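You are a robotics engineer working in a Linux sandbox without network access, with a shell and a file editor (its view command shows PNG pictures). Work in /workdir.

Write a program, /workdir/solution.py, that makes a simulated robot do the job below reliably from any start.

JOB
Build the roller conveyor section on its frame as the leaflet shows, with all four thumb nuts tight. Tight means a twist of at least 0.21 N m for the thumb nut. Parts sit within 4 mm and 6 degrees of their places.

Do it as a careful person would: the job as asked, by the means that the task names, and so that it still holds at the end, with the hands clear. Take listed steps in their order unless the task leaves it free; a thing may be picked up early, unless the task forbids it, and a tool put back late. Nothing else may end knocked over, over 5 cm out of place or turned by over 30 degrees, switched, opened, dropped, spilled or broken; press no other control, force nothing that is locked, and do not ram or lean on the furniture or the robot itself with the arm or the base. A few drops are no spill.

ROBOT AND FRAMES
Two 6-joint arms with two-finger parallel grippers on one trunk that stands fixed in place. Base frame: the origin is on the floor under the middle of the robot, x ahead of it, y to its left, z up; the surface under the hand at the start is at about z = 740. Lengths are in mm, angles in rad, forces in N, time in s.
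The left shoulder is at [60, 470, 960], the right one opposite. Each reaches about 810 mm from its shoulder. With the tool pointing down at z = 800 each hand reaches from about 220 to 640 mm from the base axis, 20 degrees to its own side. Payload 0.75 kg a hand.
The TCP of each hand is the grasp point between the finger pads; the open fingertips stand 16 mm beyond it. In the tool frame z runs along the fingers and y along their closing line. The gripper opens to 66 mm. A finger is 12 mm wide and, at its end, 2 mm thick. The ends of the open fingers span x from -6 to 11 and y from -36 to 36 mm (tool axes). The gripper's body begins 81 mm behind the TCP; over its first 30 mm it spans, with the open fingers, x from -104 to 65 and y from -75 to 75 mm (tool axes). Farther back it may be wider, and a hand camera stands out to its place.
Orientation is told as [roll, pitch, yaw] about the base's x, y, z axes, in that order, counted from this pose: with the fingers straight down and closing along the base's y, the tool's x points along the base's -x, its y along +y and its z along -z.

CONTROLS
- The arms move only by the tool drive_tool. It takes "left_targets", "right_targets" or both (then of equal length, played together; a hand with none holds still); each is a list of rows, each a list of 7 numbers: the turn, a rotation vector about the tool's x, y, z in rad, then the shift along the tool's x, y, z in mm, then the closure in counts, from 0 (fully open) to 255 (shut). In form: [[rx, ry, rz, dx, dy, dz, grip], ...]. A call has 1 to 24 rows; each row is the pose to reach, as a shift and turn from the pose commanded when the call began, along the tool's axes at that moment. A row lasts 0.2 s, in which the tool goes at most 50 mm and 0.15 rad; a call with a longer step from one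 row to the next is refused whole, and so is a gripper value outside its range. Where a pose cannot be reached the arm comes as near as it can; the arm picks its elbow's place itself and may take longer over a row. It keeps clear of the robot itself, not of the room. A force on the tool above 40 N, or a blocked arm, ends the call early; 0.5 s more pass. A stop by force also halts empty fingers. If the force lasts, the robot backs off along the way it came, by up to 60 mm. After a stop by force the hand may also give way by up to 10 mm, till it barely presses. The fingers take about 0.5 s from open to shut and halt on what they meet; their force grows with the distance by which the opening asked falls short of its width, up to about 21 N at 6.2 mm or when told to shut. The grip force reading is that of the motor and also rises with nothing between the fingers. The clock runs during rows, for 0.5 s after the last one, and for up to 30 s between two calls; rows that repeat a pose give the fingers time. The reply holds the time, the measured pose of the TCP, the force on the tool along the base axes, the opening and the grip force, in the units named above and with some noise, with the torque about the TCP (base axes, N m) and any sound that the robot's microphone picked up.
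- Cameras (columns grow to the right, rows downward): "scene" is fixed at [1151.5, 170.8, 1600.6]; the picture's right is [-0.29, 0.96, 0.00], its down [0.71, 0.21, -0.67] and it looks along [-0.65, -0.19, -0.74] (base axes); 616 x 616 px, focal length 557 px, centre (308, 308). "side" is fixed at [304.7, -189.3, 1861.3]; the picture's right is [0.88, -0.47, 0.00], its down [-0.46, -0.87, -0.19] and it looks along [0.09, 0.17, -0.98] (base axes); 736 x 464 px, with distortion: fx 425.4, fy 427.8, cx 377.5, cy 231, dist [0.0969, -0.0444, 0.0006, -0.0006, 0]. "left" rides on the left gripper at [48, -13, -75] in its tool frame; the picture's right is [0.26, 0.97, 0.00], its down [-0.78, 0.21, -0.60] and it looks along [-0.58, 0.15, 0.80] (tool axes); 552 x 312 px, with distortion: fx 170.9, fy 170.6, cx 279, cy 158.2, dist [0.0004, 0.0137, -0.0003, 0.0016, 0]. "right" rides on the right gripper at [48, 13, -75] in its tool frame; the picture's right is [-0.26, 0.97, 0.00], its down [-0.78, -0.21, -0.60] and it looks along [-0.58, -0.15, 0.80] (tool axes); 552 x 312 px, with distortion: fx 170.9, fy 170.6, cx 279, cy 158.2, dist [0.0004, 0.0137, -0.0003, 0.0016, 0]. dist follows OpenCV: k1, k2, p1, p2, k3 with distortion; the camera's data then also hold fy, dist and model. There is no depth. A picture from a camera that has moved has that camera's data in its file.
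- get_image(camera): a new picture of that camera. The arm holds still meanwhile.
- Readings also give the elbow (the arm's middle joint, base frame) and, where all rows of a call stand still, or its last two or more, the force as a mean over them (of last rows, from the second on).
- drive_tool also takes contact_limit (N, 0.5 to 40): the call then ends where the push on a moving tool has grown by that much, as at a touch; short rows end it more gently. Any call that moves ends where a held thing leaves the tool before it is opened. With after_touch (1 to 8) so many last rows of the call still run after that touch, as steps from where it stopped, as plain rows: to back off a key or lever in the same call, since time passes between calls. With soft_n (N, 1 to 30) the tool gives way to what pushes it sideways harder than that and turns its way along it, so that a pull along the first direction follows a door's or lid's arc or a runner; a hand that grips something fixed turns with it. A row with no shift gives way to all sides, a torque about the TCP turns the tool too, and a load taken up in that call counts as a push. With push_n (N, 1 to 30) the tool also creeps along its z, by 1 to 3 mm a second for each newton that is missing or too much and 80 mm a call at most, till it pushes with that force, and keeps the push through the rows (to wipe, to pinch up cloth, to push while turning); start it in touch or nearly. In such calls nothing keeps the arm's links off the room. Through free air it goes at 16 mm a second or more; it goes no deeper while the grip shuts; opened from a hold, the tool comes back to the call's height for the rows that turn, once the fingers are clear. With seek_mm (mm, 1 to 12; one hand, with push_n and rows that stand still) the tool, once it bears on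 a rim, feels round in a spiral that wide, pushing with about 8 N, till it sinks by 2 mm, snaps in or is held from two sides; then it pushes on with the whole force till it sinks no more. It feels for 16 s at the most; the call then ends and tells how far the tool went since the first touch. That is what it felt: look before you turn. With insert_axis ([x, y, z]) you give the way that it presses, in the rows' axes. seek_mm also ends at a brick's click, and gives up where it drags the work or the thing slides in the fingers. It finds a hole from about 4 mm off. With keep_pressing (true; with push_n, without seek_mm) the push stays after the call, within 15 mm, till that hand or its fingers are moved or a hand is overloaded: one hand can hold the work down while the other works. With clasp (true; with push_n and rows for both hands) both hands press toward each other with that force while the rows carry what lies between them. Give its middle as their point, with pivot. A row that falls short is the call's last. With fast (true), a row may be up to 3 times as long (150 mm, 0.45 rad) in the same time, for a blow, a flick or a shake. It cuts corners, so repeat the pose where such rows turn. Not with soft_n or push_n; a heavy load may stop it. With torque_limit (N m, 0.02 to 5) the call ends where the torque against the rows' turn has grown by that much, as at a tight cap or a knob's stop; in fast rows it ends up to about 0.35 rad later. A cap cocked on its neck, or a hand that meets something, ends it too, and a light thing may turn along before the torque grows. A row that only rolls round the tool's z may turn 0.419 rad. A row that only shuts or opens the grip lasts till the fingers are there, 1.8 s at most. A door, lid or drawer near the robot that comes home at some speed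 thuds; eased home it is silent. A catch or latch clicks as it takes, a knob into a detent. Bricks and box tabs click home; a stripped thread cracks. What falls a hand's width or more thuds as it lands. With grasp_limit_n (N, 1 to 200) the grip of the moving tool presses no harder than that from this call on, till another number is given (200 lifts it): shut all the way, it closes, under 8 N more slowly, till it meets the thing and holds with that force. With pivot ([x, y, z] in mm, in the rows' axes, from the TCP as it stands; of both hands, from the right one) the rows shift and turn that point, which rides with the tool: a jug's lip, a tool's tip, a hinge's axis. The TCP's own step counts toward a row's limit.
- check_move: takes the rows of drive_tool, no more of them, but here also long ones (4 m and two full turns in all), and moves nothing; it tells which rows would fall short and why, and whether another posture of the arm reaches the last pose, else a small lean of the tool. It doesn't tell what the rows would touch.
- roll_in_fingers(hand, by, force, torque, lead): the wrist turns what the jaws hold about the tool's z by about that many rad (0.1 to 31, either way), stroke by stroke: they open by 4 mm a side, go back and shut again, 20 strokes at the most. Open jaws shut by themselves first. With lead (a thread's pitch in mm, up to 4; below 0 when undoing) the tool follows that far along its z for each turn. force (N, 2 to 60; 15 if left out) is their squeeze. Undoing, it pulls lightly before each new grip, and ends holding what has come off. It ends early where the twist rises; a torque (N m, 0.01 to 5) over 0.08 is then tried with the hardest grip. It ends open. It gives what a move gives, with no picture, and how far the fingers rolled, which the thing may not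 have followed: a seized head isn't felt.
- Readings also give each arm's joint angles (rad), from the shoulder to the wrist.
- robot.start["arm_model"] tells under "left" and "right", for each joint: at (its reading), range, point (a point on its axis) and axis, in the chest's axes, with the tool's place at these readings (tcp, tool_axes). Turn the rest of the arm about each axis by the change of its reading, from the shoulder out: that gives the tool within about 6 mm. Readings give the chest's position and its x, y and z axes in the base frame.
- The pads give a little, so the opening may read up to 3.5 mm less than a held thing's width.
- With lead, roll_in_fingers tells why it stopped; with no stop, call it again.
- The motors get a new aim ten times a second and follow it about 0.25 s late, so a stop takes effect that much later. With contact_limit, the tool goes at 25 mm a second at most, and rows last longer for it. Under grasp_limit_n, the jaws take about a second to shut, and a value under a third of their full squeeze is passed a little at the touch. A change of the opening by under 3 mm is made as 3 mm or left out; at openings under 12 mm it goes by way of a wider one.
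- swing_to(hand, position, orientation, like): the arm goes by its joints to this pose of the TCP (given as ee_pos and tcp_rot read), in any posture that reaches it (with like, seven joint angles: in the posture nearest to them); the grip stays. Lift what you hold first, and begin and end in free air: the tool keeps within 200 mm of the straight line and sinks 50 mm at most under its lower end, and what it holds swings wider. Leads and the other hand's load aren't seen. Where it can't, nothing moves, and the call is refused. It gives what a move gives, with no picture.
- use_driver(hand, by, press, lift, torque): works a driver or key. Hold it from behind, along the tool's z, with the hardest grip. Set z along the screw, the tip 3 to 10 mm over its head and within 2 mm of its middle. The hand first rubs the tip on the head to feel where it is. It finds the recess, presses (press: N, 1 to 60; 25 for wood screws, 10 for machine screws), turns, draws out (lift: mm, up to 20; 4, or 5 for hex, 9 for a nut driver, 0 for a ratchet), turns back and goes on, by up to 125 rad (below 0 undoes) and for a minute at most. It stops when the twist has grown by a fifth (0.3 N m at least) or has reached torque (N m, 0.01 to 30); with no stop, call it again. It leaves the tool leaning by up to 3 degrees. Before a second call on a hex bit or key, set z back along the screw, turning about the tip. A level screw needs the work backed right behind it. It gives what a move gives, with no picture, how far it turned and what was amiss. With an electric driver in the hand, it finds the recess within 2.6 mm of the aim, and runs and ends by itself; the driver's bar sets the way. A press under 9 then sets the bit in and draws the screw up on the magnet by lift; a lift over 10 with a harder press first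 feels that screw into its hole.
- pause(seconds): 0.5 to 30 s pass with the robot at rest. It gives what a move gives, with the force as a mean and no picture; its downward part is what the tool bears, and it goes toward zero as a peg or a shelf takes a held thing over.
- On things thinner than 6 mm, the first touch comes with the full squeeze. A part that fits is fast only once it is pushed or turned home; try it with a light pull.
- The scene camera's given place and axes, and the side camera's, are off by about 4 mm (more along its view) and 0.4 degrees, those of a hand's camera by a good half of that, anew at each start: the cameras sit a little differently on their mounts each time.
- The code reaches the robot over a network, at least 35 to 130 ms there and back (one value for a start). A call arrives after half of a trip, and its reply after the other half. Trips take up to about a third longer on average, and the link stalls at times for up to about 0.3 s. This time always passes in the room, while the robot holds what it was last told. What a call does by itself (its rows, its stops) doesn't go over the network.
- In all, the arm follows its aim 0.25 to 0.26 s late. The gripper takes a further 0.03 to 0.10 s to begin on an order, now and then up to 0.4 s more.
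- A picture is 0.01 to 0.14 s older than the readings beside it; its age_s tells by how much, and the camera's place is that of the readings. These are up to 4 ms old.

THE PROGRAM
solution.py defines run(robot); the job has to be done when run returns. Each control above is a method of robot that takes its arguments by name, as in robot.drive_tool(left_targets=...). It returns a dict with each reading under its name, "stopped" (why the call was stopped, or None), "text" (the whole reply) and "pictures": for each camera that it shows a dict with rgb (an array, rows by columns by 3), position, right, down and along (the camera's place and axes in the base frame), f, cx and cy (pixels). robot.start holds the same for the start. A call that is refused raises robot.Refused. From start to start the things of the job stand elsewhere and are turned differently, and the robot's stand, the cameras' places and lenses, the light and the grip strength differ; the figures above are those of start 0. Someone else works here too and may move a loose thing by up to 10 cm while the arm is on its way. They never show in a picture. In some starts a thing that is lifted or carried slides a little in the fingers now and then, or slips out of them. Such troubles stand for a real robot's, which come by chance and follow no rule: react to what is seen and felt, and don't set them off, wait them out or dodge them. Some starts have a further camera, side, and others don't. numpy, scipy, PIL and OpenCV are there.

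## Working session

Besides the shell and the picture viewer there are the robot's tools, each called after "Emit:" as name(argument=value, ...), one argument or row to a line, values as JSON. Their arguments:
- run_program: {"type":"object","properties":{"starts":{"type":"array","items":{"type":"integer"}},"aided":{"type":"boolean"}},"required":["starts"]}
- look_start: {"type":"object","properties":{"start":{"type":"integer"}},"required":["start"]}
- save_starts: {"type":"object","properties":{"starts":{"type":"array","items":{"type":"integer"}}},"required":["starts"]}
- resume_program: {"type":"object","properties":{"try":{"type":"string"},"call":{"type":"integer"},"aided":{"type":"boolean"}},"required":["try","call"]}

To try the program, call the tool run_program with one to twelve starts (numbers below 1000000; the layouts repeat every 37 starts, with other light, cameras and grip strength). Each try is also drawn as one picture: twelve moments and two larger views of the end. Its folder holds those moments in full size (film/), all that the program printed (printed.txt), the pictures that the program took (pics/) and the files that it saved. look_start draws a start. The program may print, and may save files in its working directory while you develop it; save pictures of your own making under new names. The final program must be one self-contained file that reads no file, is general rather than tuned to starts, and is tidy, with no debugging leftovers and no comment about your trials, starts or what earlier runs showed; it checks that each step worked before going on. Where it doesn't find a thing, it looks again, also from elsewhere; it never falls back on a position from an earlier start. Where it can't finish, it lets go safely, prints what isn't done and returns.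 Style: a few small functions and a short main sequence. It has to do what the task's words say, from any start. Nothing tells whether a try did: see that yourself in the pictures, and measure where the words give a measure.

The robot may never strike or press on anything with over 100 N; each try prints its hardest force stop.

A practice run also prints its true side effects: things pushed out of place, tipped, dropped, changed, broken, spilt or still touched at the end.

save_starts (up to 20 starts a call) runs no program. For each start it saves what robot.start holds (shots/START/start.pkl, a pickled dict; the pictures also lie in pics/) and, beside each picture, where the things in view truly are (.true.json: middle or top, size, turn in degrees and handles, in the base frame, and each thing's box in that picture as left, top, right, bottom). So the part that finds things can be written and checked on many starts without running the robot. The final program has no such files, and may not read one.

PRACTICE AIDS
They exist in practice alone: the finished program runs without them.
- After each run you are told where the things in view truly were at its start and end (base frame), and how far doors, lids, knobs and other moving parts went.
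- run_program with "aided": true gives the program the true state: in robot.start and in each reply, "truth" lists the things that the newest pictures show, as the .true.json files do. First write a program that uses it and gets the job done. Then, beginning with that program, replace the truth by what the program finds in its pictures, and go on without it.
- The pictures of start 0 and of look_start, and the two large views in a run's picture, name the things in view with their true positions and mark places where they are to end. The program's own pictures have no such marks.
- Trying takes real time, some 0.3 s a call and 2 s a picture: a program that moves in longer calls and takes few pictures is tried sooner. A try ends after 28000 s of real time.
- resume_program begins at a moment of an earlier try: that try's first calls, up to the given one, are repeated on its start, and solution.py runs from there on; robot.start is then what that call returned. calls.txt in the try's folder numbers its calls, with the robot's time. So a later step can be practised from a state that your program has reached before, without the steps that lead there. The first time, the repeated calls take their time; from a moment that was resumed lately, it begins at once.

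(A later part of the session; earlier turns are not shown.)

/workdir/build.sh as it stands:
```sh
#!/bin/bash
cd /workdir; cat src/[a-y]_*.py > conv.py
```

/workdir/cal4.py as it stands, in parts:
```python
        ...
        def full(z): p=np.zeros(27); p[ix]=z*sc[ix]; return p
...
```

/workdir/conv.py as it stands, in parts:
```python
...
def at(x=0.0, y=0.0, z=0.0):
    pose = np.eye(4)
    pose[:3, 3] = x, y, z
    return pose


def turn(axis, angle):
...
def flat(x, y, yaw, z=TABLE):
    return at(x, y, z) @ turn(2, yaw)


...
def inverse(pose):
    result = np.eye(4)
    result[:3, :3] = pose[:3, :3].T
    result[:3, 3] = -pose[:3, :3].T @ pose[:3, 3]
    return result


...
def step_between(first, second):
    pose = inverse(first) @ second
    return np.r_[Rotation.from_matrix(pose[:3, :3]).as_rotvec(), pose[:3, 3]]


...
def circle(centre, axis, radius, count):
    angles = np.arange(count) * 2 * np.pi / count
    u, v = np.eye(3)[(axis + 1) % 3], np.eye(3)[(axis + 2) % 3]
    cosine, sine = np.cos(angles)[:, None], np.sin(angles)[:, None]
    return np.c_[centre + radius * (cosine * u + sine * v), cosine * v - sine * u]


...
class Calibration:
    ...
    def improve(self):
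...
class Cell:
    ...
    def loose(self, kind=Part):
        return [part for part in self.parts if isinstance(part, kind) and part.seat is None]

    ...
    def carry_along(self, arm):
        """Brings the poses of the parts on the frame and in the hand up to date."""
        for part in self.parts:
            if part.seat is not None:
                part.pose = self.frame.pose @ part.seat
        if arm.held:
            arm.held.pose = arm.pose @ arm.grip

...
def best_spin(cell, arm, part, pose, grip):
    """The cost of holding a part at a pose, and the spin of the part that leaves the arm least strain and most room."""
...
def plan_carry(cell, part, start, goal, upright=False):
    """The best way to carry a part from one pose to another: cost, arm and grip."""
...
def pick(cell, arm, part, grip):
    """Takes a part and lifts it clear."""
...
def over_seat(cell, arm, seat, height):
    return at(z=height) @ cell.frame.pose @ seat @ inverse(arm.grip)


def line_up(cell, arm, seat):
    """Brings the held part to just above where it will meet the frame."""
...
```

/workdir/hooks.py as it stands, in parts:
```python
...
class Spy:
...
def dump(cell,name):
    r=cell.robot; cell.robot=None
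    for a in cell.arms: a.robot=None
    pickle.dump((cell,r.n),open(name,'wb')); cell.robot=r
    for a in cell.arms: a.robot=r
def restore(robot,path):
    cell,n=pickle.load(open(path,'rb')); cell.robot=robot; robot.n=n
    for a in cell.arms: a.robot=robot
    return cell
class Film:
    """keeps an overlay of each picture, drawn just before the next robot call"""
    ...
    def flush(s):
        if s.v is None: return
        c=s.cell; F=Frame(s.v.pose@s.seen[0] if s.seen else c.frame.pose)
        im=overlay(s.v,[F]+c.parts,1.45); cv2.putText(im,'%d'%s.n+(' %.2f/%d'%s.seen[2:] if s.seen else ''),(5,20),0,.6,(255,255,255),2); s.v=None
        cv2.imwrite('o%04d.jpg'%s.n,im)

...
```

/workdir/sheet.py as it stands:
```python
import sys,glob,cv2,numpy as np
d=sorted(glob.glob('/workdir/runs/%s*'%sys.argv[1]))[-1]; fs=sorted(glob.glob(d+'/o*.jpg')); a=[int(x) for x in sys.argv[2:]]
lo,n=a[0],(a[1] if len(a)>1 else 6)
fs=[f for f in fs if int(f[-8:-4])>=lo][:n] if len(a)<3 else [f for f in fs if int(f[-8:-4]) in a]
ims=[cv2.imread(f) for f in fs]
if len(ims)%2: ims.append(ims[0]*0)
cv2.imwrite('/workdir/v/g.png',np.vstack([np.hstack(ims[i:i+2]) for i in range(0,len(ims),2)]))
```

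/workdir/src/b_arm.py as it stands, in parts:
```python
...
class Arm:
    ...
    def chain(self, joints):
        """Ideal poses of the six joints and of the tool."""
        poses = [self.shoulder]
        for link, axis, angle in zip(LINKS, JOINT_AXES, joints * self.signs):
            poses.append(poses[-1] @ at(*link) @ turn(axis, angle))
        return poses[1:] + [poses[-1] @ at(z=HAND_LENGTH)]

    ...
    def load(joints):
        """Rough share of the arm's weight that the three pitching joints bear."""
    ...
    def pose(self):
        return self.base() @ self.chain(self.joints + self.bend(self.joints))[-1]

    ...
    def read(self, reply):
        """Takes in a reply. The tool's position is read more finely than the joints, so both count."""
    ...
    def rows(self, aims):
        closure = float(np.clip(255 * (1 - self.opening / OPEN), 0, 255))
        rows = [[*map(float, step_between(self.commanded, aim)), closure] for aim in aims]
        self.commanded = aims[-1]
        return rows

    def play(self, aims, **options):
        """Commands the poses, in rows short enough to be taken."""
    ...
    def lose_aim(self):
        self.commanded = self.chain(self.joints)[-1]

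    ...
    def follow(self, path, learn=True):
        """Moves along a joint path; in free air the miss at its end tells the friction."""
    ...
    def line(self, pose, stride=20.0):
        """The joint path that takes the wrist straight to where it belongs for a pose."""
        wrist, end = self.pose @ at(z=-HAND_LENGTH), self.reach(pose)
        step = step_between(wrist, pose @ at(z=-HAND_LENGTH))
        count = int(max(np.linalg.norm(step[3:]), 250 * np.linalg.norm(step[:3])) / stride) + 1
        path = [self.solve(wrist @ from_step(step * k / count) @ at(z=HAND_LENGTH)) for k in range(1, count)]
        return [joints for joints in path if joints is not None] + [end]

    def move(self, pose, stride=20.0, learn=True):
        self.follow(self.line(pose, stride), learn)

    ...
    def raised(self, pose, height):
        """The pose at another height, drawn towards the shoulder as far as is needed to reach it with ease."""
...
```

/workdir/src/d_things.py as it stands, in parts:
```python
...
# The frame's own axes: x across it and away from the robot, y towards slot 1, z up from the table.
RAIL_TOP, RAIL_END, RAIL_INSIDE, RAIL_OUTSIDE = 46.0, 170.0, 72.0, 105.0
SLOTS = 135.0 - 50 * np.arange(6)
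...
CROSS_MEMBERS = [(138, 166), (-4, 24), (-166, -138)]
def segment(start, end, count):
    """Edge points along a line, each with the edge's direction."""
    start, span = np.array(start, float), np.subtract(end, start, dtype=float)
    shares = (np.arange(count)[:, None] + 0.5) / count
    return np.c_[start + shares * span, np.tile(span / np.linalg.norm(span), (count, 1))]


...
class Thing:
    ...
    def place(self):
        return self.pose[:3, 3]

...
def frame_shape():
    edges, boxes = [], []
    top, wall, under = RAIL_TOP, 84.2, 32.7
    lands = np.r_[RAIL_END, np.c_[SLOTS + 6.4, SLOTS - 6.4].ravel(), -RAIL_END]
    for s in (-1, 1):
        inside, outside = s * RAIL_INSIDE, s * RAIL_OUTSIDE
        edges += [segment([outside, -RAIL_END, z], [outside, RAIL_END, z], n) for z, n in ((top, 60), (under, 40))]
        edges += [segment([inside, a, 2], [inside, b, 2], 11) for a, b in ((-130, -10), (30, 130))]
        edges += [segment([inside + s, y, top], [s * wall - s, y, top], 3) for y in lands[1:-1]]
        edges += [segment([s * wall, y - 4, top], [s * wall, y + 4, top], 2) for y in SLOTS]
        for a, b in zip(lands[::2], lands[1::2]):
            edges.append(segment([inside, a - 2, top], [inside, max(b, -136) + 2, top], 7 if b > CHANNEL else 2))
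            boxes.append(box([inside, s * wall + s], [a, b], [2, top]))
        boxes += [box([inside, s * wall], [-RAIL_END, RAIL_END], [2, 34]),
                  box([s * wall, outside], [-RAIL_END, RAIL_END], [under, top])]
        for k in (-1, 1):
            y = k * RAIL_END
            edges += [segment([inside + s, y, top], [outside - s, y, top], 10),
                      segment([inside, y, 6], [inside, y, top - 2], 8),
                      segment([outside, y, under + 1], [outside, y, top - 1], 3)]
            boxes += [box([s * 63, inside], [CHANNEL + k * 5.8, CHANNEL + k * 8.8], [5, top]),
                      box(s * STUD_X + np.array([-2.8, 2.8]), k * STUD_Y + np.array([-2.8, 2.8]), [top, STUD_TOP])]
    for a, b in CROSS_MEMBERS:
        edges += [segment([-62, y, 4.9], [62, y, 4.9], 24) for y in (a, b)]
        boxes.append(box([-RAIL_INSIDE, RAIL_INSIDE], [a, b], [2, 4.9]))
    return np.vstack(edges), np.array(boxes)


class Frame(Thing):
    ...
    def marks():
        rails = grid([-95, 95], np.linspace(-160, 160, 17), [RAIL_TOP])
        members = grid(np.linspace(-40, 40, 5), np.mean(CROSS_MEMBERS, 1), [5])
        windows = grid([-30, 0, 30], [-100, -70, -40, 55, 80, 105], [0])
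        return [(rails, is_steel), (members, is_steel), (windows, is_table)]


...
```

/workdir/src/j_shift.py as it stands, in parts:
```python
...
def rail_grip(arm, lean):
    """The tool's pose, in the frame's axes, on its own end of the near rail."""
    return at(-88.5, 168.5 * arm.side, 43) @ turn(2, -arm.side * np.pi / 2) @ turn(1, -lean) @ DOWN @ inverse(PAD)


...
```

Emit:
resume_program(
  try="runs/024_start4",
  call=473,
  aided=true,
)

```text
start 4: the program ran to its end; ended at 825 s after 40 calls; force stops 0; side effects: lane bar1 is still touched; picture: runs/026_start4/film.png
truly, at the start (base frame, mm): steel roller middle [443.0, 245.0, 761.0], turned 0.0 degrees; steel roller middle [551.0, 245.0, 761.0], turned 180.0 degrees; steel roller middle [599.0, 245.0, 761.0], turned 0.0 degrees; brake roller middle [495.0, 245.0, 761.0], turned 0.0 degrees; steel roller middle [703.0, 245.0, 761.0], turned 0.0 degrees; brake roller middle [651.0, 245.0, 761.0], turned 0.0 degrees; end stop middle [620.0, -415.0, 789.0], turned -90.0 degrees; guide bar middle [590.0, -257.0, 748.0], turned 1.0 degrees; guide bar middle [639.0, -369.0, 748.0], turned -3.0 degrees; thumb nut middle [429.0, -57.0, 748.0], turned 66.0 degrees; thumb nut middle [412.0, 32.0, 748.0], turned 92.0 degrees; thumb nut middle [394.0, 102.0, 748.0], turned 81.0 degrees; thumb nut middle [407.0, -186.0, 748.0], turned -11.0 degrees; conveyor frame middle [600.0, -50.0, 777.0], turned -90.0 degrees
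truly, at the end (base frame, mm): steel roller middle [439.0, -90.0, 780.0], turned -90.0 degrees; steel roller middle [438.0, 9.0, 780.0], turned -90.0 degrees; steel roller middle [438.0, 60.0, 780.0], turned -90.0 degrees; brake roller middle [438.0, -140.0, 780.0], turned 90.0 degrees; steel roller middle [445.0, 109.0, 792.0], turned -69.0 degrees; brake roller middle [437.0, -41.0, 780.0], turned 90.0 degrees; end stop middle [439.0, -177.0, 791.0], turned -90.0 degrees; guide bar middle [349.0, -26.0, 796.0], turned -90.0 degrees; guide bar middle [529.0, -25.0, 833.0], turned 90.0 degrees; thumb nut middle [412.0, -351.0, 748.0], turned 22.0 degrees; thumb nut middle [430.0, 388.0, 748.0], turned 108.0 degrees; thumb nut middle [440.0, 477.0, 748.0], turned 126.0 degrees; thumb nut middle [441.0, -442.0, 748.0], turned -55.0 degrees; conveyor frame middle [439.0, -25.0, 777.0], turned -90.0 degrees; conveyor leaflet middle [895.0, 0.0, 873.0], turned -102.0 degrees
-32.0, 857.0] 90.0 1 [848.0, 867.0] belief [517.21 -31.52 855.14] 89.82085149484095 frame [439.0, -25.0, 777.0] [437.83 -23.67 740.  ] -0.10482939960419124
495 3 miss [-10.12  -5.99  16.14   0.26  -6.14  -7.64] way [-1  1 -1  1  1  1] x [ 2.46  3.64 -1.47  0.71] dz -1.5 [-19.8, -14.7, -1.8]
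496 1 miss [-0.24 -5.36 14.63  0.39 -4.74 -5.47] way [ 1  1 -1  1  1  1] x [ 0.59  3.64 -1.47  4.21] dz -1.5 [-10.0, -7.5, 0.0]
497 1 miss [-0.09 -5.11 14.47  0.33 -4.95 -5.81] way [ 1  1 -1  1  1  1] x [-1.2   3.64 -1.47  7.71] dz -1.6 [-8.8, -6.9, -1.2]
498 1 miss [ 0.1   3.9  -1.96  0.45 -0.56 -3.55] way [ 1  1 -1  1  1  1] x [ 0.16  3.64 -1.47  7.02] dz -1.8 [-13.6, -11.4, -0.2]
lined bar [528.0, -25.0, 841.0] 90.0 0 [833.0, 850.0] belief [526.81 -23.68 839.25] 90.07268418184944 frame [439.0, -25.0, 777.0] [437.83 -23.67 740.  ] -0.10482939960419124
[ 0.68  1.05  0.6   0.31  1.21 -1.  ]
   held 499 q 0.98 [-0.2  -0.07  0.02  0.19 -0.07 -0.14] 29.2
seen bar [528.0, -25.0, 841.0] 90.0 0 [833.0, 850.0] belief [526.89 -23.48 839.1 ] 90.0899107783191 frame [439.0, -25.0, 777.0] [437.83 -23.67 740.  ] -0.10482939960419124
500 1 miss [-5.23 -1.06 13.82 -2.99 -7.64 -4.18] way [-1  1  1  1 -1 -1] x [-0.21  7.14 -1.47  7.02] dz -4.0 [3.6, 3.1, 3.0]
501 1 miss [  0.34   9.73 -14.4   -2.6   11.15   7.98] way [ 1  1 -1  1  1  1] x [ 3.2   7.14 -1.47  3.52] dz -1.9 [-19.1, -15.1, -1.4]
502 1 miss [ 0.81  5.06  2.23  2.35 -0.78 -4.03] way [ 1 -1  1  1 -1 -1] x [3.2  7.92 0.3  3.52] dz -3.9 [21.8, 16.3, -3.9]
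503 1 miss [-4.51  1.26  1.06 -6.56  2.24 -2.16] way [-1 -1 -1 -1  1  1] x [3.2  7.92 0.74 3.89] dz -1.7 [-1.6, -0.3, -6.8]
504 1 miss [-1.75  0.98 -5.5   0.01  3.9   0.94] way [ 1 -1 -1  1 -1  1] x [3.2  7.92 1.08 1.97] dz 1.1 [12.0, 9.7, -3.7]
505 1 miss [ 1.31 -3.52  4.78 -0.14 -3.17 -0.97] way [ 1 -1  1  1 -1 -1] x [ 3.2   9.59 -0.15  1.97] dz 0.7 [7.4, 6.4, -5.6]
506 1 miss [ -4.19  15.07 -21.74   0.55   9.44   0.94] way [-1  1 -1  1  1  1] x [ 6.7   9.59 -0.15 -1.53] dz -2.5 [-19.1, -14.9, -1.8]
507 1 miss [ -3.66  15.64 -19.34   0.11  10.5   -1.9 ] way [ 1 -1  1 -1 -1 -1] x [ 6.7   6.09  3.35 -1.53] dz -3.8 [-2.7, -2.7, -6.6]
508 1 miss [  0.89   8.07 -14.43  -8.51   5.97  -1.01] way [ 1 -1  1 -1 -1  1] x [ 6.7   2.59  6.17 -1.53] dz -0.9 [21.3, 16.9, -3.0]
lined bar [529.0, -25.0, 833.0] 90.0 1 [824.0, 843.0] belief [528.05 -24.04 831.03] 90.15766668616064 frame [439.0, -25.0, 777.0] [437.83 -23.67 740.  ] -0.10482939960419124
[ 0.68  1.06  0.6   0.31  1.21 -1.  ]
508
```

```bash
cd /workdir; tail -1 runs/026_start4/calls.txt; cat > exp1.py <<'EOF'
from hooks import *
def run(robot):
    robot=Spy(robot); cell=restore(robot,'/workdir/runs/026_start4/s.pkl'); L,R=cell.arms; arm=R; part=arm.held
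    seat=at(89,0,54)@turn(2,np.pi/2); seat=seat@best_spin(cell, arm, part, cell.frame.pose @ seat, arm.grip)[1]
    def show(tag):
        T=robot.r.get_image(camera='scene')['truth']; cell.carry_along(R)
        b=min([t for t in T if 'bar' in t['name']],key=lambda t:np.linalg.norm(np.array(t['centre'])-part.place)); f=[t for t in T if 'frame' in t['name']][0]
        print(tag,step_between(cell.frame.pose@seat,part.pose)*[57,57,57,1,1,1],b['centre'],b['tilt'],f['centre'],f['yaw'],robot.last['clock'])
    for off in ((0,0),(2.5,0),(0,2.5),(-2.5,-2.5)):
        arm.move(at(*off)@over_seat(cell,arm,seat,50),stride=5); arm.move(at(*off)@over_seat(cell,arm,seat,34),stride=4); show('over %s'%(off,))
        r=robot.drive_tool(right_targets=arm.rows([arm.commanded]*2),push_n=8,seek_mm=5,insert_axis=(arm.pose[:3,:3].T@[0,0,-1]).tolist())
        arm.read(r); print(r['text'][:r['text'].find('left_ee')][:500], r['stopped']); show('seek')
        if off==(0,0): print(r['text'][-600:])
        arm.lose_aim(); arm.move(at(z=12)@arm.pose,stride=4,learn=False); show('up')
EOF
```

```text
513 824.7 s get_image
```

Emit:
resume_program(
  try="runs/026_start4",
  call=513,
  aided=true,
)

```text
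start 4: the program ran to its end; ended at 889 s after 28 calls; force stops 0; side effects: lane bar1 is still touched; picture: runs/027_start4/film.png
truly, at the start (base frame, mm): steel roller middle [443.0, 245.0, 761.0], turned 0.0 degrees; steel roller middle [551.0, 245.0, 761.0], turned 180.0 degrees; steel roller middle [599.0, 245.0, 761.0], turned 0.0 degrees; brake roller middle [495.0, 245.0, 761.0], turned 0.0 degrees; steel roller middle [703.0, 245.0, 761.0], turned 0.0 degrees; brake roller middle [651.0, 245.0, 761.0], turned 0.0 degrees; end stop middle [620.0, -415.0, 789.0], turned -90.0 degrees; guide bar middle [590.0, -257.0, 748.0], turned 1.0 degrees; guide bar middle [639.0, -369.0, 748.0], turned -3.0 degrees; thumb nut middle [429.0, -57.0, 748.0], turned 66.0 degrees; thumb nut middle [412.0, 32.0, 748.0], turned 92.0 degrees; thumb nut middle [394.0, 102.0, 748.0], turned 81.0 degrees; thumb nut middle [407.0, -186.0, 748.0], turned -11.0 degrees; conveyor frame middle [600.0, -50.0, 777.0], turned -90.0 degrees
truly, at the end (base frame, mm): steel roller middle [439.0, -90.0, 780.0], turned -90.0 degrees; steel roller middle [438.0, 9.0, 780.0], turned -90.0 degrees; steel roller middle [438.0, 60.0, 780.0], turned -90.0 degrees; brake roller middle [438.0, -140.0, 780.0], turned 90.0 degrees; steel roller middle [443.0, 109.0, 792.0], turned -70.0 degrees; brake roller middle [437.0, -41.0, 780.0], turned 90.0 degrees; end stop middle [439.0, -177.0, 791.0], turned -90.0 degrees; guide bar middle [349.0, -26.0, 796.0], turned -90.0 degrees; guide bar middle [531.0, -26.0, 829.0], turned 89.0 degrees; thumb nut middle [412.0, -351.0, 748.0], turned 22.0 degrees; thumb nut middle [430.0, 388.0, 748.0], turned 108.0 degrees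; thumb nut middle [440.0, 477.0, 748.0], turned 126.0 degrees; thumb nut middle [441.0, -442.0, 748.0], turned -55.0 degrees; conveyor frame middle [439.0, -25.0, 777.0], turned -90.0 degrees; conveyor leaflet middle [895.0, 0.0, 873.0], turned -102.0 degrees
d one ]
clock: 834.0
 stopped in row 2 (right hand): it sank and bears again, or is held from two sides; the commanded pose is now the measured one
seek [ 0.25 -0.85  0.05 -0.3  -0.73  9.5 ] [529.0, -25.0, 806.0] 4 [439.0, -25.0, 777.0] -90.0 834.0
3.3]
right_mean force: [-2.76, -3.59, 7.79]
right_moment: [0.29, -0.27, -0.15]
right_gripper_width: 29.2
right_gripper_force: 31.7
right_joint angles: [0.668, 1.079, 0.0, 0.663, 0.342, 1.127, -1.044]
right_elbow: [290.2, -289.0, 1048.9]
right joints allow a turn about the tool's z of: [4.014, -1.92]
the right tool went since the first touch: [0.0, -1.0, -9.7]
chest position: [-0.2, 0.0, 959.9]
chest axes: [[1.0, 0.0, 0.0003], [0.0, 1.0, 0.0001], [-0.0003, -0.0001, 1.0]]
stopped in row 2 (right hand): it sank and bears again, or is held from two sides; the commanded pose is now the measured one
up [ 0.19 -1.18 -0.89 -0.45 -2.36 30.87] [531.0, -26.0, 827.0] 4 [439.0, -25.0, 777.0] -90.0 835.8
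over (2.5, 0) [-0.73 -0.82 -0.19  2.24 -3.07 43.61] [531.0, -23.0, 840.0] 4 [439.0, -25.0, 777.0] -90.0 840.4
clock: 860.0
 None
seek [-1.76 -3.07 -0.61 -3.09 -9.45 25.12] [537.0, -29.0, 822.0] 1 [439.0, -25.0, 777.0] -90.0 860.0
up [-2.17 -2.01 -0.3  -7.87 -8.84 35.23] [537.0, -33.0, 832.0] 1 [439.0, -25.0, 777.0] -90.0 861.8
over (0, 2.5) [-0.31  0.54  0.16 -1.07 -0.56 30.11] [527.0, -26.0, 825.0] 3 [439.0, -25.0, 777.0] -90.0 865.3
  [call 519 drive_tool stopped stopped in row 2 (right hand): it sank and bears again, or is held from two sides; the commanded pose is now the measured one ]
clock: 872.7
 stopped in row 2 (right hand): it sank and bears again, or is held from two sides; the commanded pose is now the measured one
seek [-0.3   0.15  0.39 -1.12  0.85  8.7 ] [527.0, -26.0, 806.0] 4 [439.0, -25.0, 777.0] -90.0 872.7
up [-1.47 -0.85 -0.29  2.25 -2.94 39.29] [531.0, -23.0, 837.0] 5 [439.0, -25.0, 777.0] -90.0 874.7
over (-2.5, -2.5) [-0.36 -0.79 -0.1   0.05  2.52 44.6 ] [526.0, -25.0, 842.0] 5 [439.0, -25.0, 777.0] -90.0 879.0
  [call 523 drive_tool stopped stopped in row 2 (right hand): it sank and bears again, or is held from two sides; the commanded pose is now the measured one ]
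clock: 887.1
 stopped in row 2 (right hand): it sank and bears again, or is held from two sides; the commanded pose is now the measured one
seek [-1.44 -1.74 -0.18 -0.52  1.03  8.87] [527.0, -26.0, 806.0] 4 [439.0, -25.0, 777.0] -90.0 887.1
up [-1.92 -2.31 -1.27 -0.52 -2.46 31.72] [531.0, -26.0, 829.0] 5 [439.0, -25.0, 777.0] -90.0 888.8
```

```bash
cd /workdir; cat > exp1.py <<'EOF'
from hooks import *
def run(robot):
    robot=Spy(robot); cell=restore(robot,'/workdir/runs/026_start4/s.pkl'); L,R=cell.arms; arm=R; part=arm.held
    arm.move(arm.raised(arm.pose,900)); out={}
    for name,q0 in (('far',np.array([.68,.85,.62,.3,1.3,-1.])),('mid',np.array([.68,.45,1.3,.3,1.3,-1.]))):
        arm.follow([q0]); log=[]
        def go(qs):
            arm.play([arm.chain(q)[-1] for q in qs]); log.append(np.r_[qs[-1]-q0,arm.joints-q0,len(qs)])
        amp=np.array([15,60,40,20,20,20])/1000*[1,1,-1,1,1,1]; c=np.array([0,-25,-5,0,0,0])/1000
        for u in np.r_[np.linspace(0,1,16),np.linspace(1,-1,31),np.linspace(-1,1,31)]: go([q0+c+u*amp])
        n1=len(log)
        last=1
        for n in (2,4,8,16):
            for u in (-1,0,1,0,-1,0,1,0,1):
                go([q0+c+(last+(u-last)*(k+1)/n)*amp for k in range(n)]+[q0+c+u*amp]); last=u
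        out[name]=(np.array(log),n1)
    pickle.dump(out,open('f.pkl','wb'))
EOF
```

```text
(no output)
```

Emit:
resume_program(
  try="runs/026_start4",
  call=513,
)

```text
start 4: the program ran to its end; ended at 1131 s after 231 calls; force stops 0; side effects: lane bar1 is still touched; picture: runs/028_start4/film.png
truly, at the start (base frame, mm): steel roller middle [443.0, 245.0, 761.0], turned 0.0 degrees; steel roller middle [551.0, 245.0, 761.0], turned 180.0 degrees; steel roller middle [599.0, 245.0, 761.0], turned 0.0 degrees; brake roller middle [495.0, 245.0, 761.0], turned 0.0 degrees; steel roller middle [703.0, 245.0, 761.0], turned 0.0 degrees; brake roller middle [651.0, 245.0, 761.0], turned 0.0 degrees; end stop middle [620.0, -415.0, 789.0], turned -90.0 degrees; guide bar middle [590.0, -257.0, 748.0], turned 1.0 degrees; guide bar middle [639.0, -369.0, 748.0], turned -3.0 degrees; thumb nut middle [429.0, -57.0, 748.0], turned 66.0 degrees; thumb nut middle [412.0, 32.0, 748.0], turned 92.0 degrees; thumb nut middle [394.0, 102.0, 748.0], turned 81.0 degrees; thumb nut middle [407.0, -186.0, 748.0], turned -11.0 degrees; conveyor frame middle [600.0, -50.0, 777.0], turned -90.0 degrees
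truly, at the end (base frame, mm): steel roller middle [439.0, -90.0, 780.0], turned -90.0 degrees; steel roller middle [438.0, 9.0, 780.0], turned -90.0 degrees; steel roller middle [438.0, 60.0, 780.0], turned -90.0 degrees; brake roller middle [438.0, -140.0, 780.0], turned 90.0 degrees; steel roller middle [445.0, 109.0, 792.0], turned -69.0 degrees; brake roller middle [437.0, -41.0, 780.0], turned 90.0 degrees; end stop middle [439.0, -177.0, 791.0], turned -90.0 degrees; guide bar middle [349.0, -26.0, 796.0], turned -90.0 degrees; guide bar middle [408.0, -107.0, 939.0], turned 93.0 degrees; thumb nut middle [412.0, -351.0, 748.0], turned 22.0 degrees; thumb nut middle [430.0, 388.0, 748.0], turned 108.0 degrees; thumb nut middle [440.0, 477.0, 748.0], turned 126.0 degrees; thumb nut middle [441.0, -442.0, 748.0], turned -55.0 degrees; conveyor frame middle [439.0, -25.0, 777.0], turned -90.0 degrees
```

```bash
cd /workdir; cat > t.py <<'EOF'
import pickle,glob,numpy as np,cv2
o=pickle.load(open(sorted(glob.glob('runs/*'))[-1]+'/f.pkl','rb'))
im=np.full((700,1500,3),255,np.uint8)
for r,(name,(L,n1)) in enumerate(o.items()):
    for c,j in enumerate((0,1,2,3,4)):
        a,q=L[:,j]*1000,L[:,6+j]*1000; s=130/abs(a-a.mean()).max(); ox,oy=150+300*c,175+350*r
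        P=lambda x,y:(int(ox+(x-a.mean())*s),int(oy-(y-q.mean())*s))
        cv2.line(im,P(a.min(),a.min()),P(a.max(),a.max()),(200,200,200))
        cv2.polylines(im,[np.array([P(x,y) for x,y in zip(a[:n1],q[:n1])])],False,(0,0,0))
        for x,y,n in zip(a[n1:],q[n1:],L[n1:,12]): cv2.circle(im,P(x,y),3,{3:(0,0,255),5:(0,180,255),9:(0,180,0),17:(255,0,0)}[n],-1)
        cv2.putText(im,'%s j%d +-%.0f'%(name,j,130/s),(ox-130,oy-150),0,.5,(0,0,0))
    print(name)
    for k in range(4):
        B=L[n1+9*k:n1+9*k+9]; print(int(B[0,12]),*[np.round((B[:,6+j]-B[:,j])*1000,1).tolist() for j in (0,1,2)])
cv2.imwrite('v/g.png',im)
EOF
python3 t.py
```

```text
far
3 [1.0, 0.2, -1.1, 2.8, 2.5, 0.2, -0.7, 2.5, 0.2] [56.7, 7.5, 5.9, 56.8, 58.8, 4.8, -0.6, 55.9, 2.7] [-0.8, 22.2, 24.7, 6.3, 0.8, 28.7, 39.2, 10.0, 33.9]
5 [1.1, -4.3, -2.8, 1.6, 3.4, 0.4, -1.6, 2.4, -1.3] [55.5, 6.3, 8.3, 52.8, 59.9, 16.0, 28.0, 54.9, 12.1] [8.3, 28.6, 23.4, 13.1, -1.2, 8.0, -15.9, 10.0, 16.3]
9 [1.3, -4.2, -2.1, 1.8, 0.4, -0.9, -1.8, 3.1, -2.4] [50.8, 12.4, 12.6, 69.2, 65.7, 15.4, 4.9, 57.5, 14.5] [11.8, 15.0, 14.6, -11.2, -4.1, 7.6, 28.7, 2.6, 11.7]
17 [1.1, -0.9, -2.2, 1.9, 1.4, -0.8, -2.6, 2.2, -2.2] [62.7, 13.4, 13.3, 54.9, 60.2, 13.5, 3.1, 60.1, 7.8] [-8.8, 14.7, 10.9, 9.6, 0.4, 12.6, 33.3, 1.1, 23.7]
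mid
3 [2.7, -1.2, -3.9, -0.0, -0.2, -5.8, -3.1, -1.3, -1.6] [48.9, 8.6, 14.0, 50.7, 49.9, 12.1, 11.5, 47.9, 8.3] [1.5, 15.7, 8.9, 1.8, 0.2, 12.3, 14.2, 4.9, 14.0]
5 [-0.1, -3.9, -1.9, -0.7, 1.0, -4.5, -3.3, 0.7, -3.1] [48.7, 7.5, 13.4, 48.5, 49.6, 8.7, 6.2, 53.8, 7.2] [-0.3, 17.4, 8.9, 3.3, 0.3, 16.6, 24.9, -5.5, 20.9]
9 [0.1, -4.5, -2.4, -1.3, 0.0, -5.5, -4.0, -2.2, -3.3] [44.9, 6.6, 7.0, 48.9, 47.3, 9.9, 6.6, 51.4, 9.1] [5.9, 21.7, 19.4, 4.0, 4.0, 16.0, 22.0, 1.9, 16.1]
17 [-1.5, -5.5, -3.7, -0.9, 0.2, -5.1, -4.2, -1.1, -5.6] [48.8, 6.3, 12.3, 49.3, 51.3, 6.7, 3.8, 47.1, 6.7] [3.5, 19.9, 10.4, 3.5, -0.2, 19.8, 18.9, 4.7, 20.4]
```

View /workdir/v/g.png

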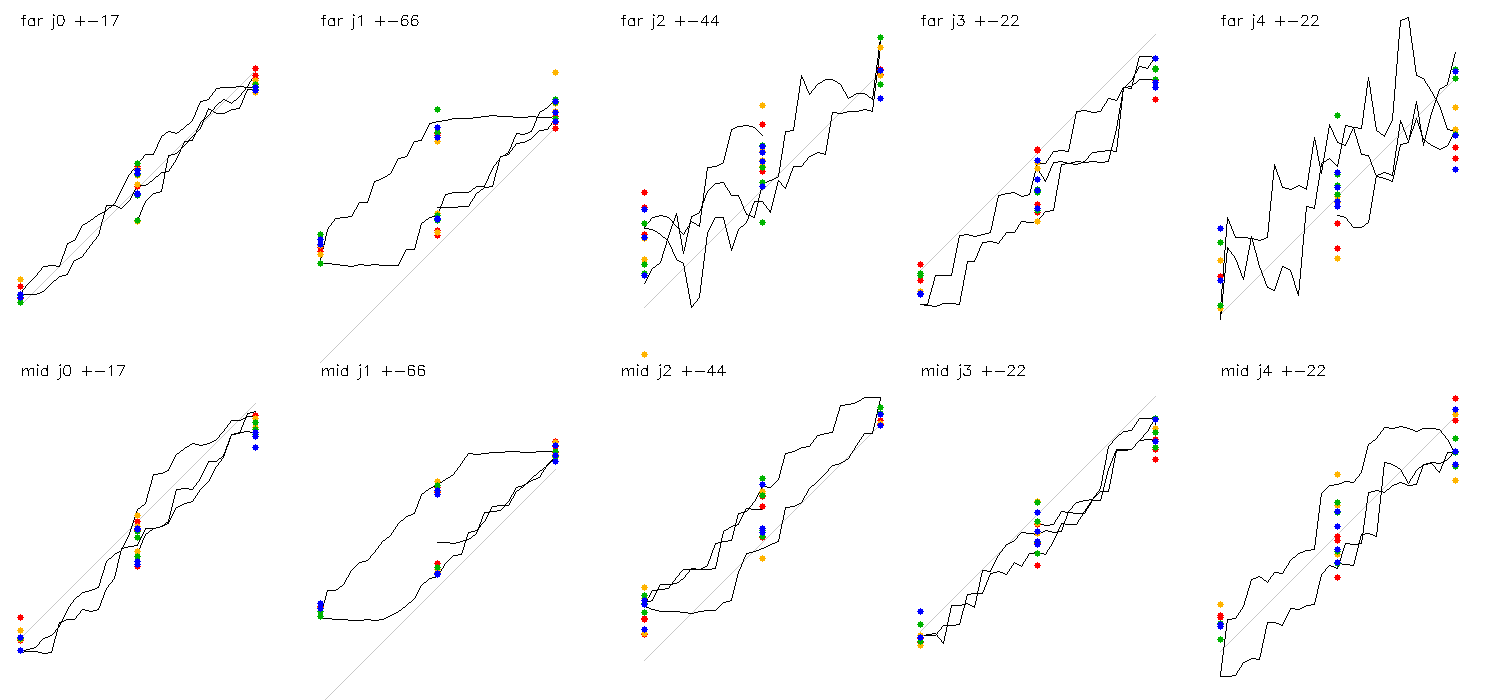

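```bash
cd /workdir; python3 - <<'EOF'
import re
p='src/d_things.py'; s=open(p).read()
s=s.replace("RAIL_TOP, RAIL_END, RAIL_INSIDE, RAIL_OUTSIDE = 46.0,","RAIL_TOP, RAIL_END, RAIL_INSIDE, RAIL_OUTSIDE = 48.0,")
s=s.replace("84.2, 32.7","84.2, 34.7").replace("segment([inside, a, 2], [inside, b, 2], 11)","segment([inside, a, 4], [inside, b, 4], 11)")
s=s.replace("[a, b], [2, top]))","[a, b], [4, top]))").replace("[-RAIL_END, RAIL_END], [2, 34])","[-RAIL_END, RAIL_END], [4, 36])")
s=s.replace("segment([inside, y, 6],","segment([inside, y, 8],").replace("[5, top]),","[7, top]),")
s=s.replace("y, 4.9], [62, y, 4.9]","y, 6.9], [62, y, 6.9]").replace("[a, b], [2, 4.9]","[a, b], [4, 6.9]").replace("np.mean(CROSS_MEMBERS, 1), [5])","np.mean(CROSS_MEMBERS, 1), [7])")
open(p,'w').write(s)
p='src/j_shift.py'; s=open(p).read(); s=s.replace("168.5 * arm.side, 43)","168.5 * arm.side, 45)"); open(p,'w').write(s)
EOF
./build.sh
cat >> hooks.py <<'EOF'
def patch(cell):
    c=cell.calibration; c.sightings=[(a,j,s@at(z=-2),r,e) for a,j,s,r,e in c.sightings]
    for _ in range(3): c.improve()
    cell.frame.pose=flat(*c.places[-1])
def brief(r):
    keep=[l for l in r['text'].split('\n') if not any(k in l for k in ('left_','chest','_elbow','joint angles','tcp_rot','ee_pos'))]
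    return ' | '.join(keep)
EOF
cat > exp1.py <<'EOF'
from hooks import *
def run(robot):
    robot=Spy(robot); cell=restore(robot,'/workdir/runs/024_start4/s473.pkl'); patch(cell); L,R=cell.arms; film=Film(cell)
    for p in cell.parts:
        if isinstance(p,Bar) and p.seat is not None: p.seat[2,3]=56
    def show(tag):
        T=robot.r.get_image(camera='scene')['truth']; cell.carry_along(arm)
        b=min([t for t in T if 'nut' in t['name']],key=lambda t:np.linalg.norm(np.array(t['centre'])-part.place)); f=[t for t in T if 'frame' in t['name']][0]
        print(tag,step_between(cell.frame.pose@seat,arm.pose@grip)*[57,57,57,1,1,1],b['centre'],b['yaw'],b['tilt'],f['centre'],f['yaw'],robot.last['clock'])
    try:
        part=min(cell.loose(Nut),key=lambda p:abs(p.place[1]+350)); seat=at(-89,-110,72.5)
        cost,arm,grip=plan_carry(cell,part,part.pose,cell.frame.pose@seat,True); print(cost,arm.name)
        pick(cell,arm,part,grip)
        seat=seat@best_spin(cell, arm, part, cell.frame.pose @ seat, arm.grip)[1]
        line_up(cell,arm,seat); grip=arm.grip; show('lined'); print(arm.joints)
        r=robot.drive_tool(right_targets=arm.rows([arm.commanded]*2),push_n=5,seek_mm=3); arm.read(r); arm.lose_aim(); print(brief(r)); show('seek')
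        dump(cell,'s.pkl')
        for k in range(3):
            r=robot.roll_in_fingers(hand=arm.name,by=25,force=15,torque=0.26,lead=1.25); arm.read(r); print(brief(r)); show('rolled')
    finally: film.flush(); print(robot.n)
EOF
```

```text
(no output)
```

Emit:
resume_program(
  try="runs/024_start4",
  call=473,
  aided=true,
)

```text
start 4: the program ran to its end; ended at 1022 s after 26 calls; force stops 0; side effects: lane stop is still touched; picture: runs/029_start4/film.png
truly, at the start (base frame, mm): steel roller middle [443.0, 245.0, 761.0], turned 0.0 degrees; steel roller middle [551.0, 245.0, 761.0], turned 180.0 degrees; steel roller middle [599.0, 245.0, 761.0], turned 0.0 degrees; brake roller middle [495.0, 245.0, 761.0], turned 0.0 degrees; steel roller middle [703.0, 245.0, 761.0], turned 0.0 degrees; brake roller middle [651.0, 245.0, 761.0], turned 0.0 degrees; end stop middle [620.0, -415.0, 789.0], turned -90.0 degrees; guide bar middle [590.0, -257.0, 748.0], turned 1.0 degrees; guide bar middle [639.0, -369.0, 748.0], turned -3.0 degrees; thumb nut middle [429.0, -57.0, 748.0], turned 66.0 degrees; thumb nut middle [412.0, 32.0, 748.0], turned 92.0 degrees; thumb nut middle [394.0, 102.0, 748.0], turned 81.0 degrees; thumb nut middle [407.0, -186.0, 748.0], turned -11.0 degrees; conveyor frame middle [600.0, -50.0, 777.0], turned -90.0 degrees
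truly, at the end (base frame, mm): steel roller middle [439.0, -90.0, 780.0], turned -90.0 degrees; steel roller middle [438.0, 9.0, 780.0], turned -90.0 degrees; steel roller middle [438.0, 60.0, 780.0], turned -90.0 degrees; brake roller middle [440.0, -140.0, 780.0], turned 90.0 degrees; steel roller middle [444.0, 109.0, 792.0], turned -69.0 degrees; brake roller middle [437.0, -41.0, 780.0], turned 90.0 degrees; end stop middle [440.0, -179.0, 791.0], turned -90.0 degrees; guide bar middle [350.0, -26.0, 796.0], turned -90.0 degrees; guide bar middle [639.0, -369.0, 748.0], turned -3.0 degrees; thumb nut middle [398.0, -160.0, 761.0], turned -33.0 degrees; thumb nut middle [430.0, 388.0, 748.0], turned 108.0 degrees; thumb nut middle [440.0, 477.0, 748.0], turned 126.0 degrees; thumb nut middle [441.0, -442.0, 748.0], turned -55.0 degrees; conveyor frame middle [439.0, -26.0, 777.0], turned -90.0 degrees
0.81069034295484 right
   held 484 q 0.50 [ 0.13  3.1   0.    0.18 -0.04 -0.9 ] 28.5
   line [ 0.47 23.97]
   held 488 q 0.52 [ 0.03  0.88 -0.   -0.22  0.05  0.25] 28.5
   line [ 0.56 15.2 ]
lined [ 0.15 -0.04 -0.21  0.19 -0.49 15.2 ] [351.0, -136.0, 828.0] 97.0 4 [439.0, -25.0, 777.0] -90.0 804.6
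[ 0.86  0.45  1.71  0.01  0.91 -0.76]
clock: 823.4 | right_wrist_force: [1.6, 0.5, 8.2] | right_mean force: [0.32, 1.06, 8.13] | right_moment: [-0.13, 0.19, 0.0] | right_gripper_width: 28.5 | right_gripper_force: 32.5 | right joints allow a turn about the tool's z of: [3.665, -2.269] | the right tool went since the first touch: [1.8, -2.6, -0.5]
seek [-1.44 -1.7  -4.33  2.4  -7.15  9.49] [357.0, -134.0, 823.0] 94.0 3 [439.0, -25.0, 777.0] -90.0 823.4
  [call 492 roll_in_fingers stopped the grip shut on nothing ]
clock: 873.2 | right_wrist_force: [-1.2, -1.8, 4.2] | right_mean force: [-1.6, -1.9, 4.39] | right_moment: [-0.06, 0.12, 0.01] | right_gripper_width: 7.8 | right_gripper_force: 15.5 | fingers rolled: 3.316 | strokes: 2 | stopped: the grip shut on nothing
rolled [  6.98  -0.76 -88.5   -0.35  -4.17  -1.25] [376.0, -136.0, 807.0] -28.0 54 [439.0, -26.0, 777.0] -90.0 873.2
  [call 493 roll_in_fingers stopped the arm has no room for the strokes ]
clock: 919.8 | right_wrist_force: [-1.6, -1.2, 0.2] | right_moment: [0.17, -0.27, 0.05] | right_gripper_width: 7.4 | right_gripper_force: 25.8 | fingers rolled: 2.234 | strokes: 5 | stopped: the arm has no room for the strokes
rolled [-12.88   0.16 161.05   2.89  -0.26  -2.06] [398.0, -160.0, 761.0] -36.0 79 [439.0, -26.0, 777.0] -90.0 919.8
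clock: 1021.5 | right_wrist_force: [0.3, 4.9, -0.2] | right_mean force: [1.16, 4.89, -0.14] | right_moment: [-0.15, 0.04, 0.07] | right_gripper_width: 65.5 | right_gripper_force: 0.1 | fingers rolled: 0.96 | strokes: 4
rolled [-11.53  -1.77 136.86   5.04  -0.74  -0.36] [398.0, -160.0, 761.0] -33.0 80 [439.0, -26.0, 777.0] -90.0 1021.5
494
```

```bash
cd /workdir; cat $(ls -d runs/* | tail -1)/printed.txt | head -12
```

```text
0.81069034295484 right
   held 484 q 0.50 [ 0.13  3.1   0.    0.18 -0.04 -0.9 ] 28.5
   line [ 0.47 23.97]
   held 488 q 0.52 [ 0.03  0.88 -0.   -0.22  0.05  0.25] 28.5
   line [ 0.56 15.2 ]
lined [ 0.15 -0.04 -0.21  0.19 -0.49 15.2 ] [351.0, -136.0, 828.0] 97.0 4 [439.0, -25.0, 777.0] -90.0 804.6
[ 0.86  0.45  1.71  0.01  0.91 -0.76]
clock: 823.4 | right_wrist_force: [1.6, 0.5, 8.2] | right_mean force: [0.32, 1.06, 8.13] | right_moment: [-0.13, 0.19, 0.0] | right_gripper_width: 28.5 | right_gripper_force: 32.5 | right joints allow a turn about the tool's z of: [3.665, -2.269] | the right tool went since the first touch: [1.8, -2.6, -0.5]
seek [-1.44 -1.7  -4.33  2.4  -7.15  9.49] [357.0, -134.0, 823.0] 94.0 3 [439.0, -25.0, 777.0] -90.0 823.4
  [call 492 roll_in_fingers stopped the grip shut on nothing ]
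clock: 873.2 | right_wrist_force: [-1.2, -1.8, 4.2] | right_mean force: [-1.6, -1.9, 4.39] | right_moment: [-0.06, 0.12, 0.01] | right_gripper_width: 7.8 | right_gripper_force: 15.5 | fingers rolled: 3.316 | strokes: 2 | stopped: the grip shut on nothing
rolled [  6.98  -0.76 -88.5   -0.35  -4.17  -1.25] [376.0, -136.0, 807.0] -28.0 54 [439.0, -26.0, 777.0] -90.0 873.2
```

```bash
cd /workdir; python3 sheet.py 029 470 4; python3 - <<'EOF'
import cv2,glob
fs=sorted(glob.glob('/workdir/runs/029_start4/pics/*right.png')); print(fs)
EOF
```

```text
['/workdir/runs/029_start4/pics/530_right.png', '/workdir/runs/029_start4/pics/533_right.png', '/workdir/runs/029_start4/pics/541_right.png', '/workdir/runs/029_start4/pics/545_right.png']
```

View /workdir/v/g.png

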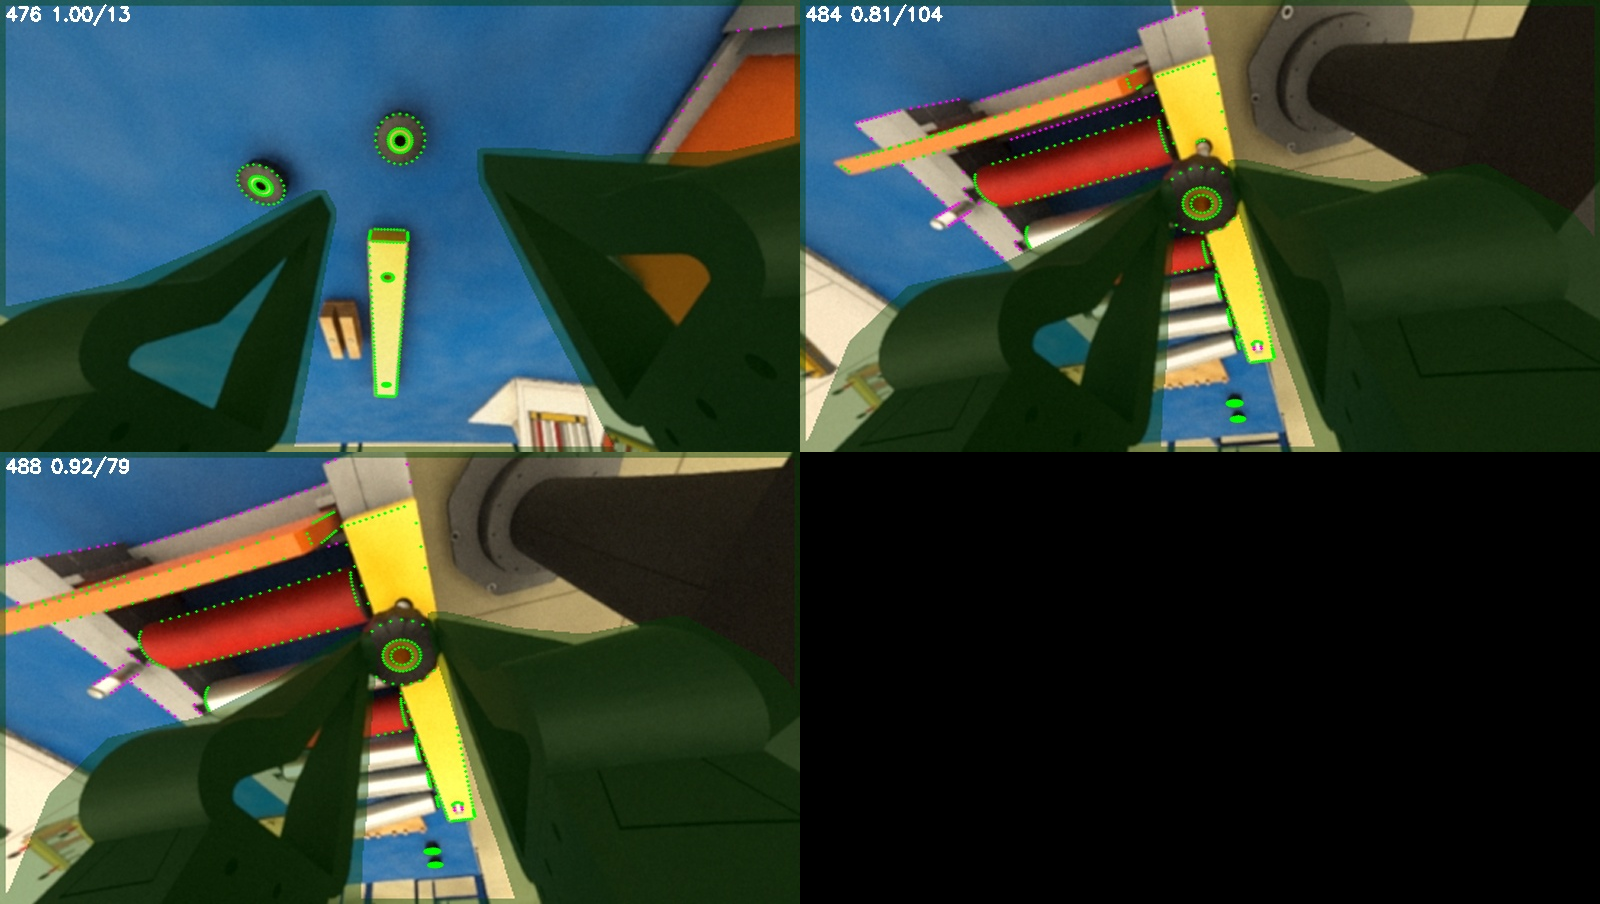

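```bash
cd /workdir; cat > exp1.py <<'EOF'
from hooks import *
def run(robot):
    robot=Spy(robot); cell=restore(robot,'/workdir/runs/024_start4/s473.pkl'); patch(cell); L,R=cell.arms; film=Film(cell)
    conv.HELD_SPREAD=(1e-3,1e-3,1e-3,5,1,1.5)
    for p in cell.parts:
        if isinstance(p,Bar) and p.seat is not None: p.seat[2,3]=56
    def show(tag):
        T=robot.r.get_image(camera='scene')['truth']; cell.carry_along(arm)
        b=min([t for t in T if 'nut' in t['name']],key=lambda t:np.linalg.norm(np.array(t['centre'])-part.place)); f=[t for t in T if 'frame' in t['name']][0]
        P=inverse(cell.frame.pose@at(*seat[:3,3]))@arm.pose@grip
        print(tag,P[:3,3],P[:2,2]*57,b['centre'],b['yaw'],b['tilt'],f['centre'],f['yaw'],robot.last['clock'],robot.last['right_wrist_force'],robot.last['right_moment'])
    try:
        part=min(cell.loose(Nut),key=lambda p:abs(p.place[1]+350)); seat=at(-89,-110,72.5)
        cost,arm,grip=plan_carry(cell,part,part.pose,cell.frame.pose@seat,True); grip[0,3]=0
        pick(cell,arm,part,grip)
        seat=seat@best_spin(cell, arm, part, cell.frame.pose @ seat, arm.grip)[1]
        line_up(cell,arm,seat); grip=arm.grip; show('lined'); print(arm.joints,grip[:3,3])
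        for h in (12,9,6,3): arm.move(over_seat(cell,arm,seat,h),stride=2,learn=False); show('down %d'%h)
        dump(cell,'s.pkl'); print(robot.n)
        for k in range(2):
            r=robot.roll_in_fingers(hand=arm.name,by=25,force=15,torque=0.26,lead=1.25); arm.read(r); print(brief(r)); show('rolled')
            if r['stopped']: break
    finally: film.flush(); print(robot.n)
EOF
```

```text
(no output)
```

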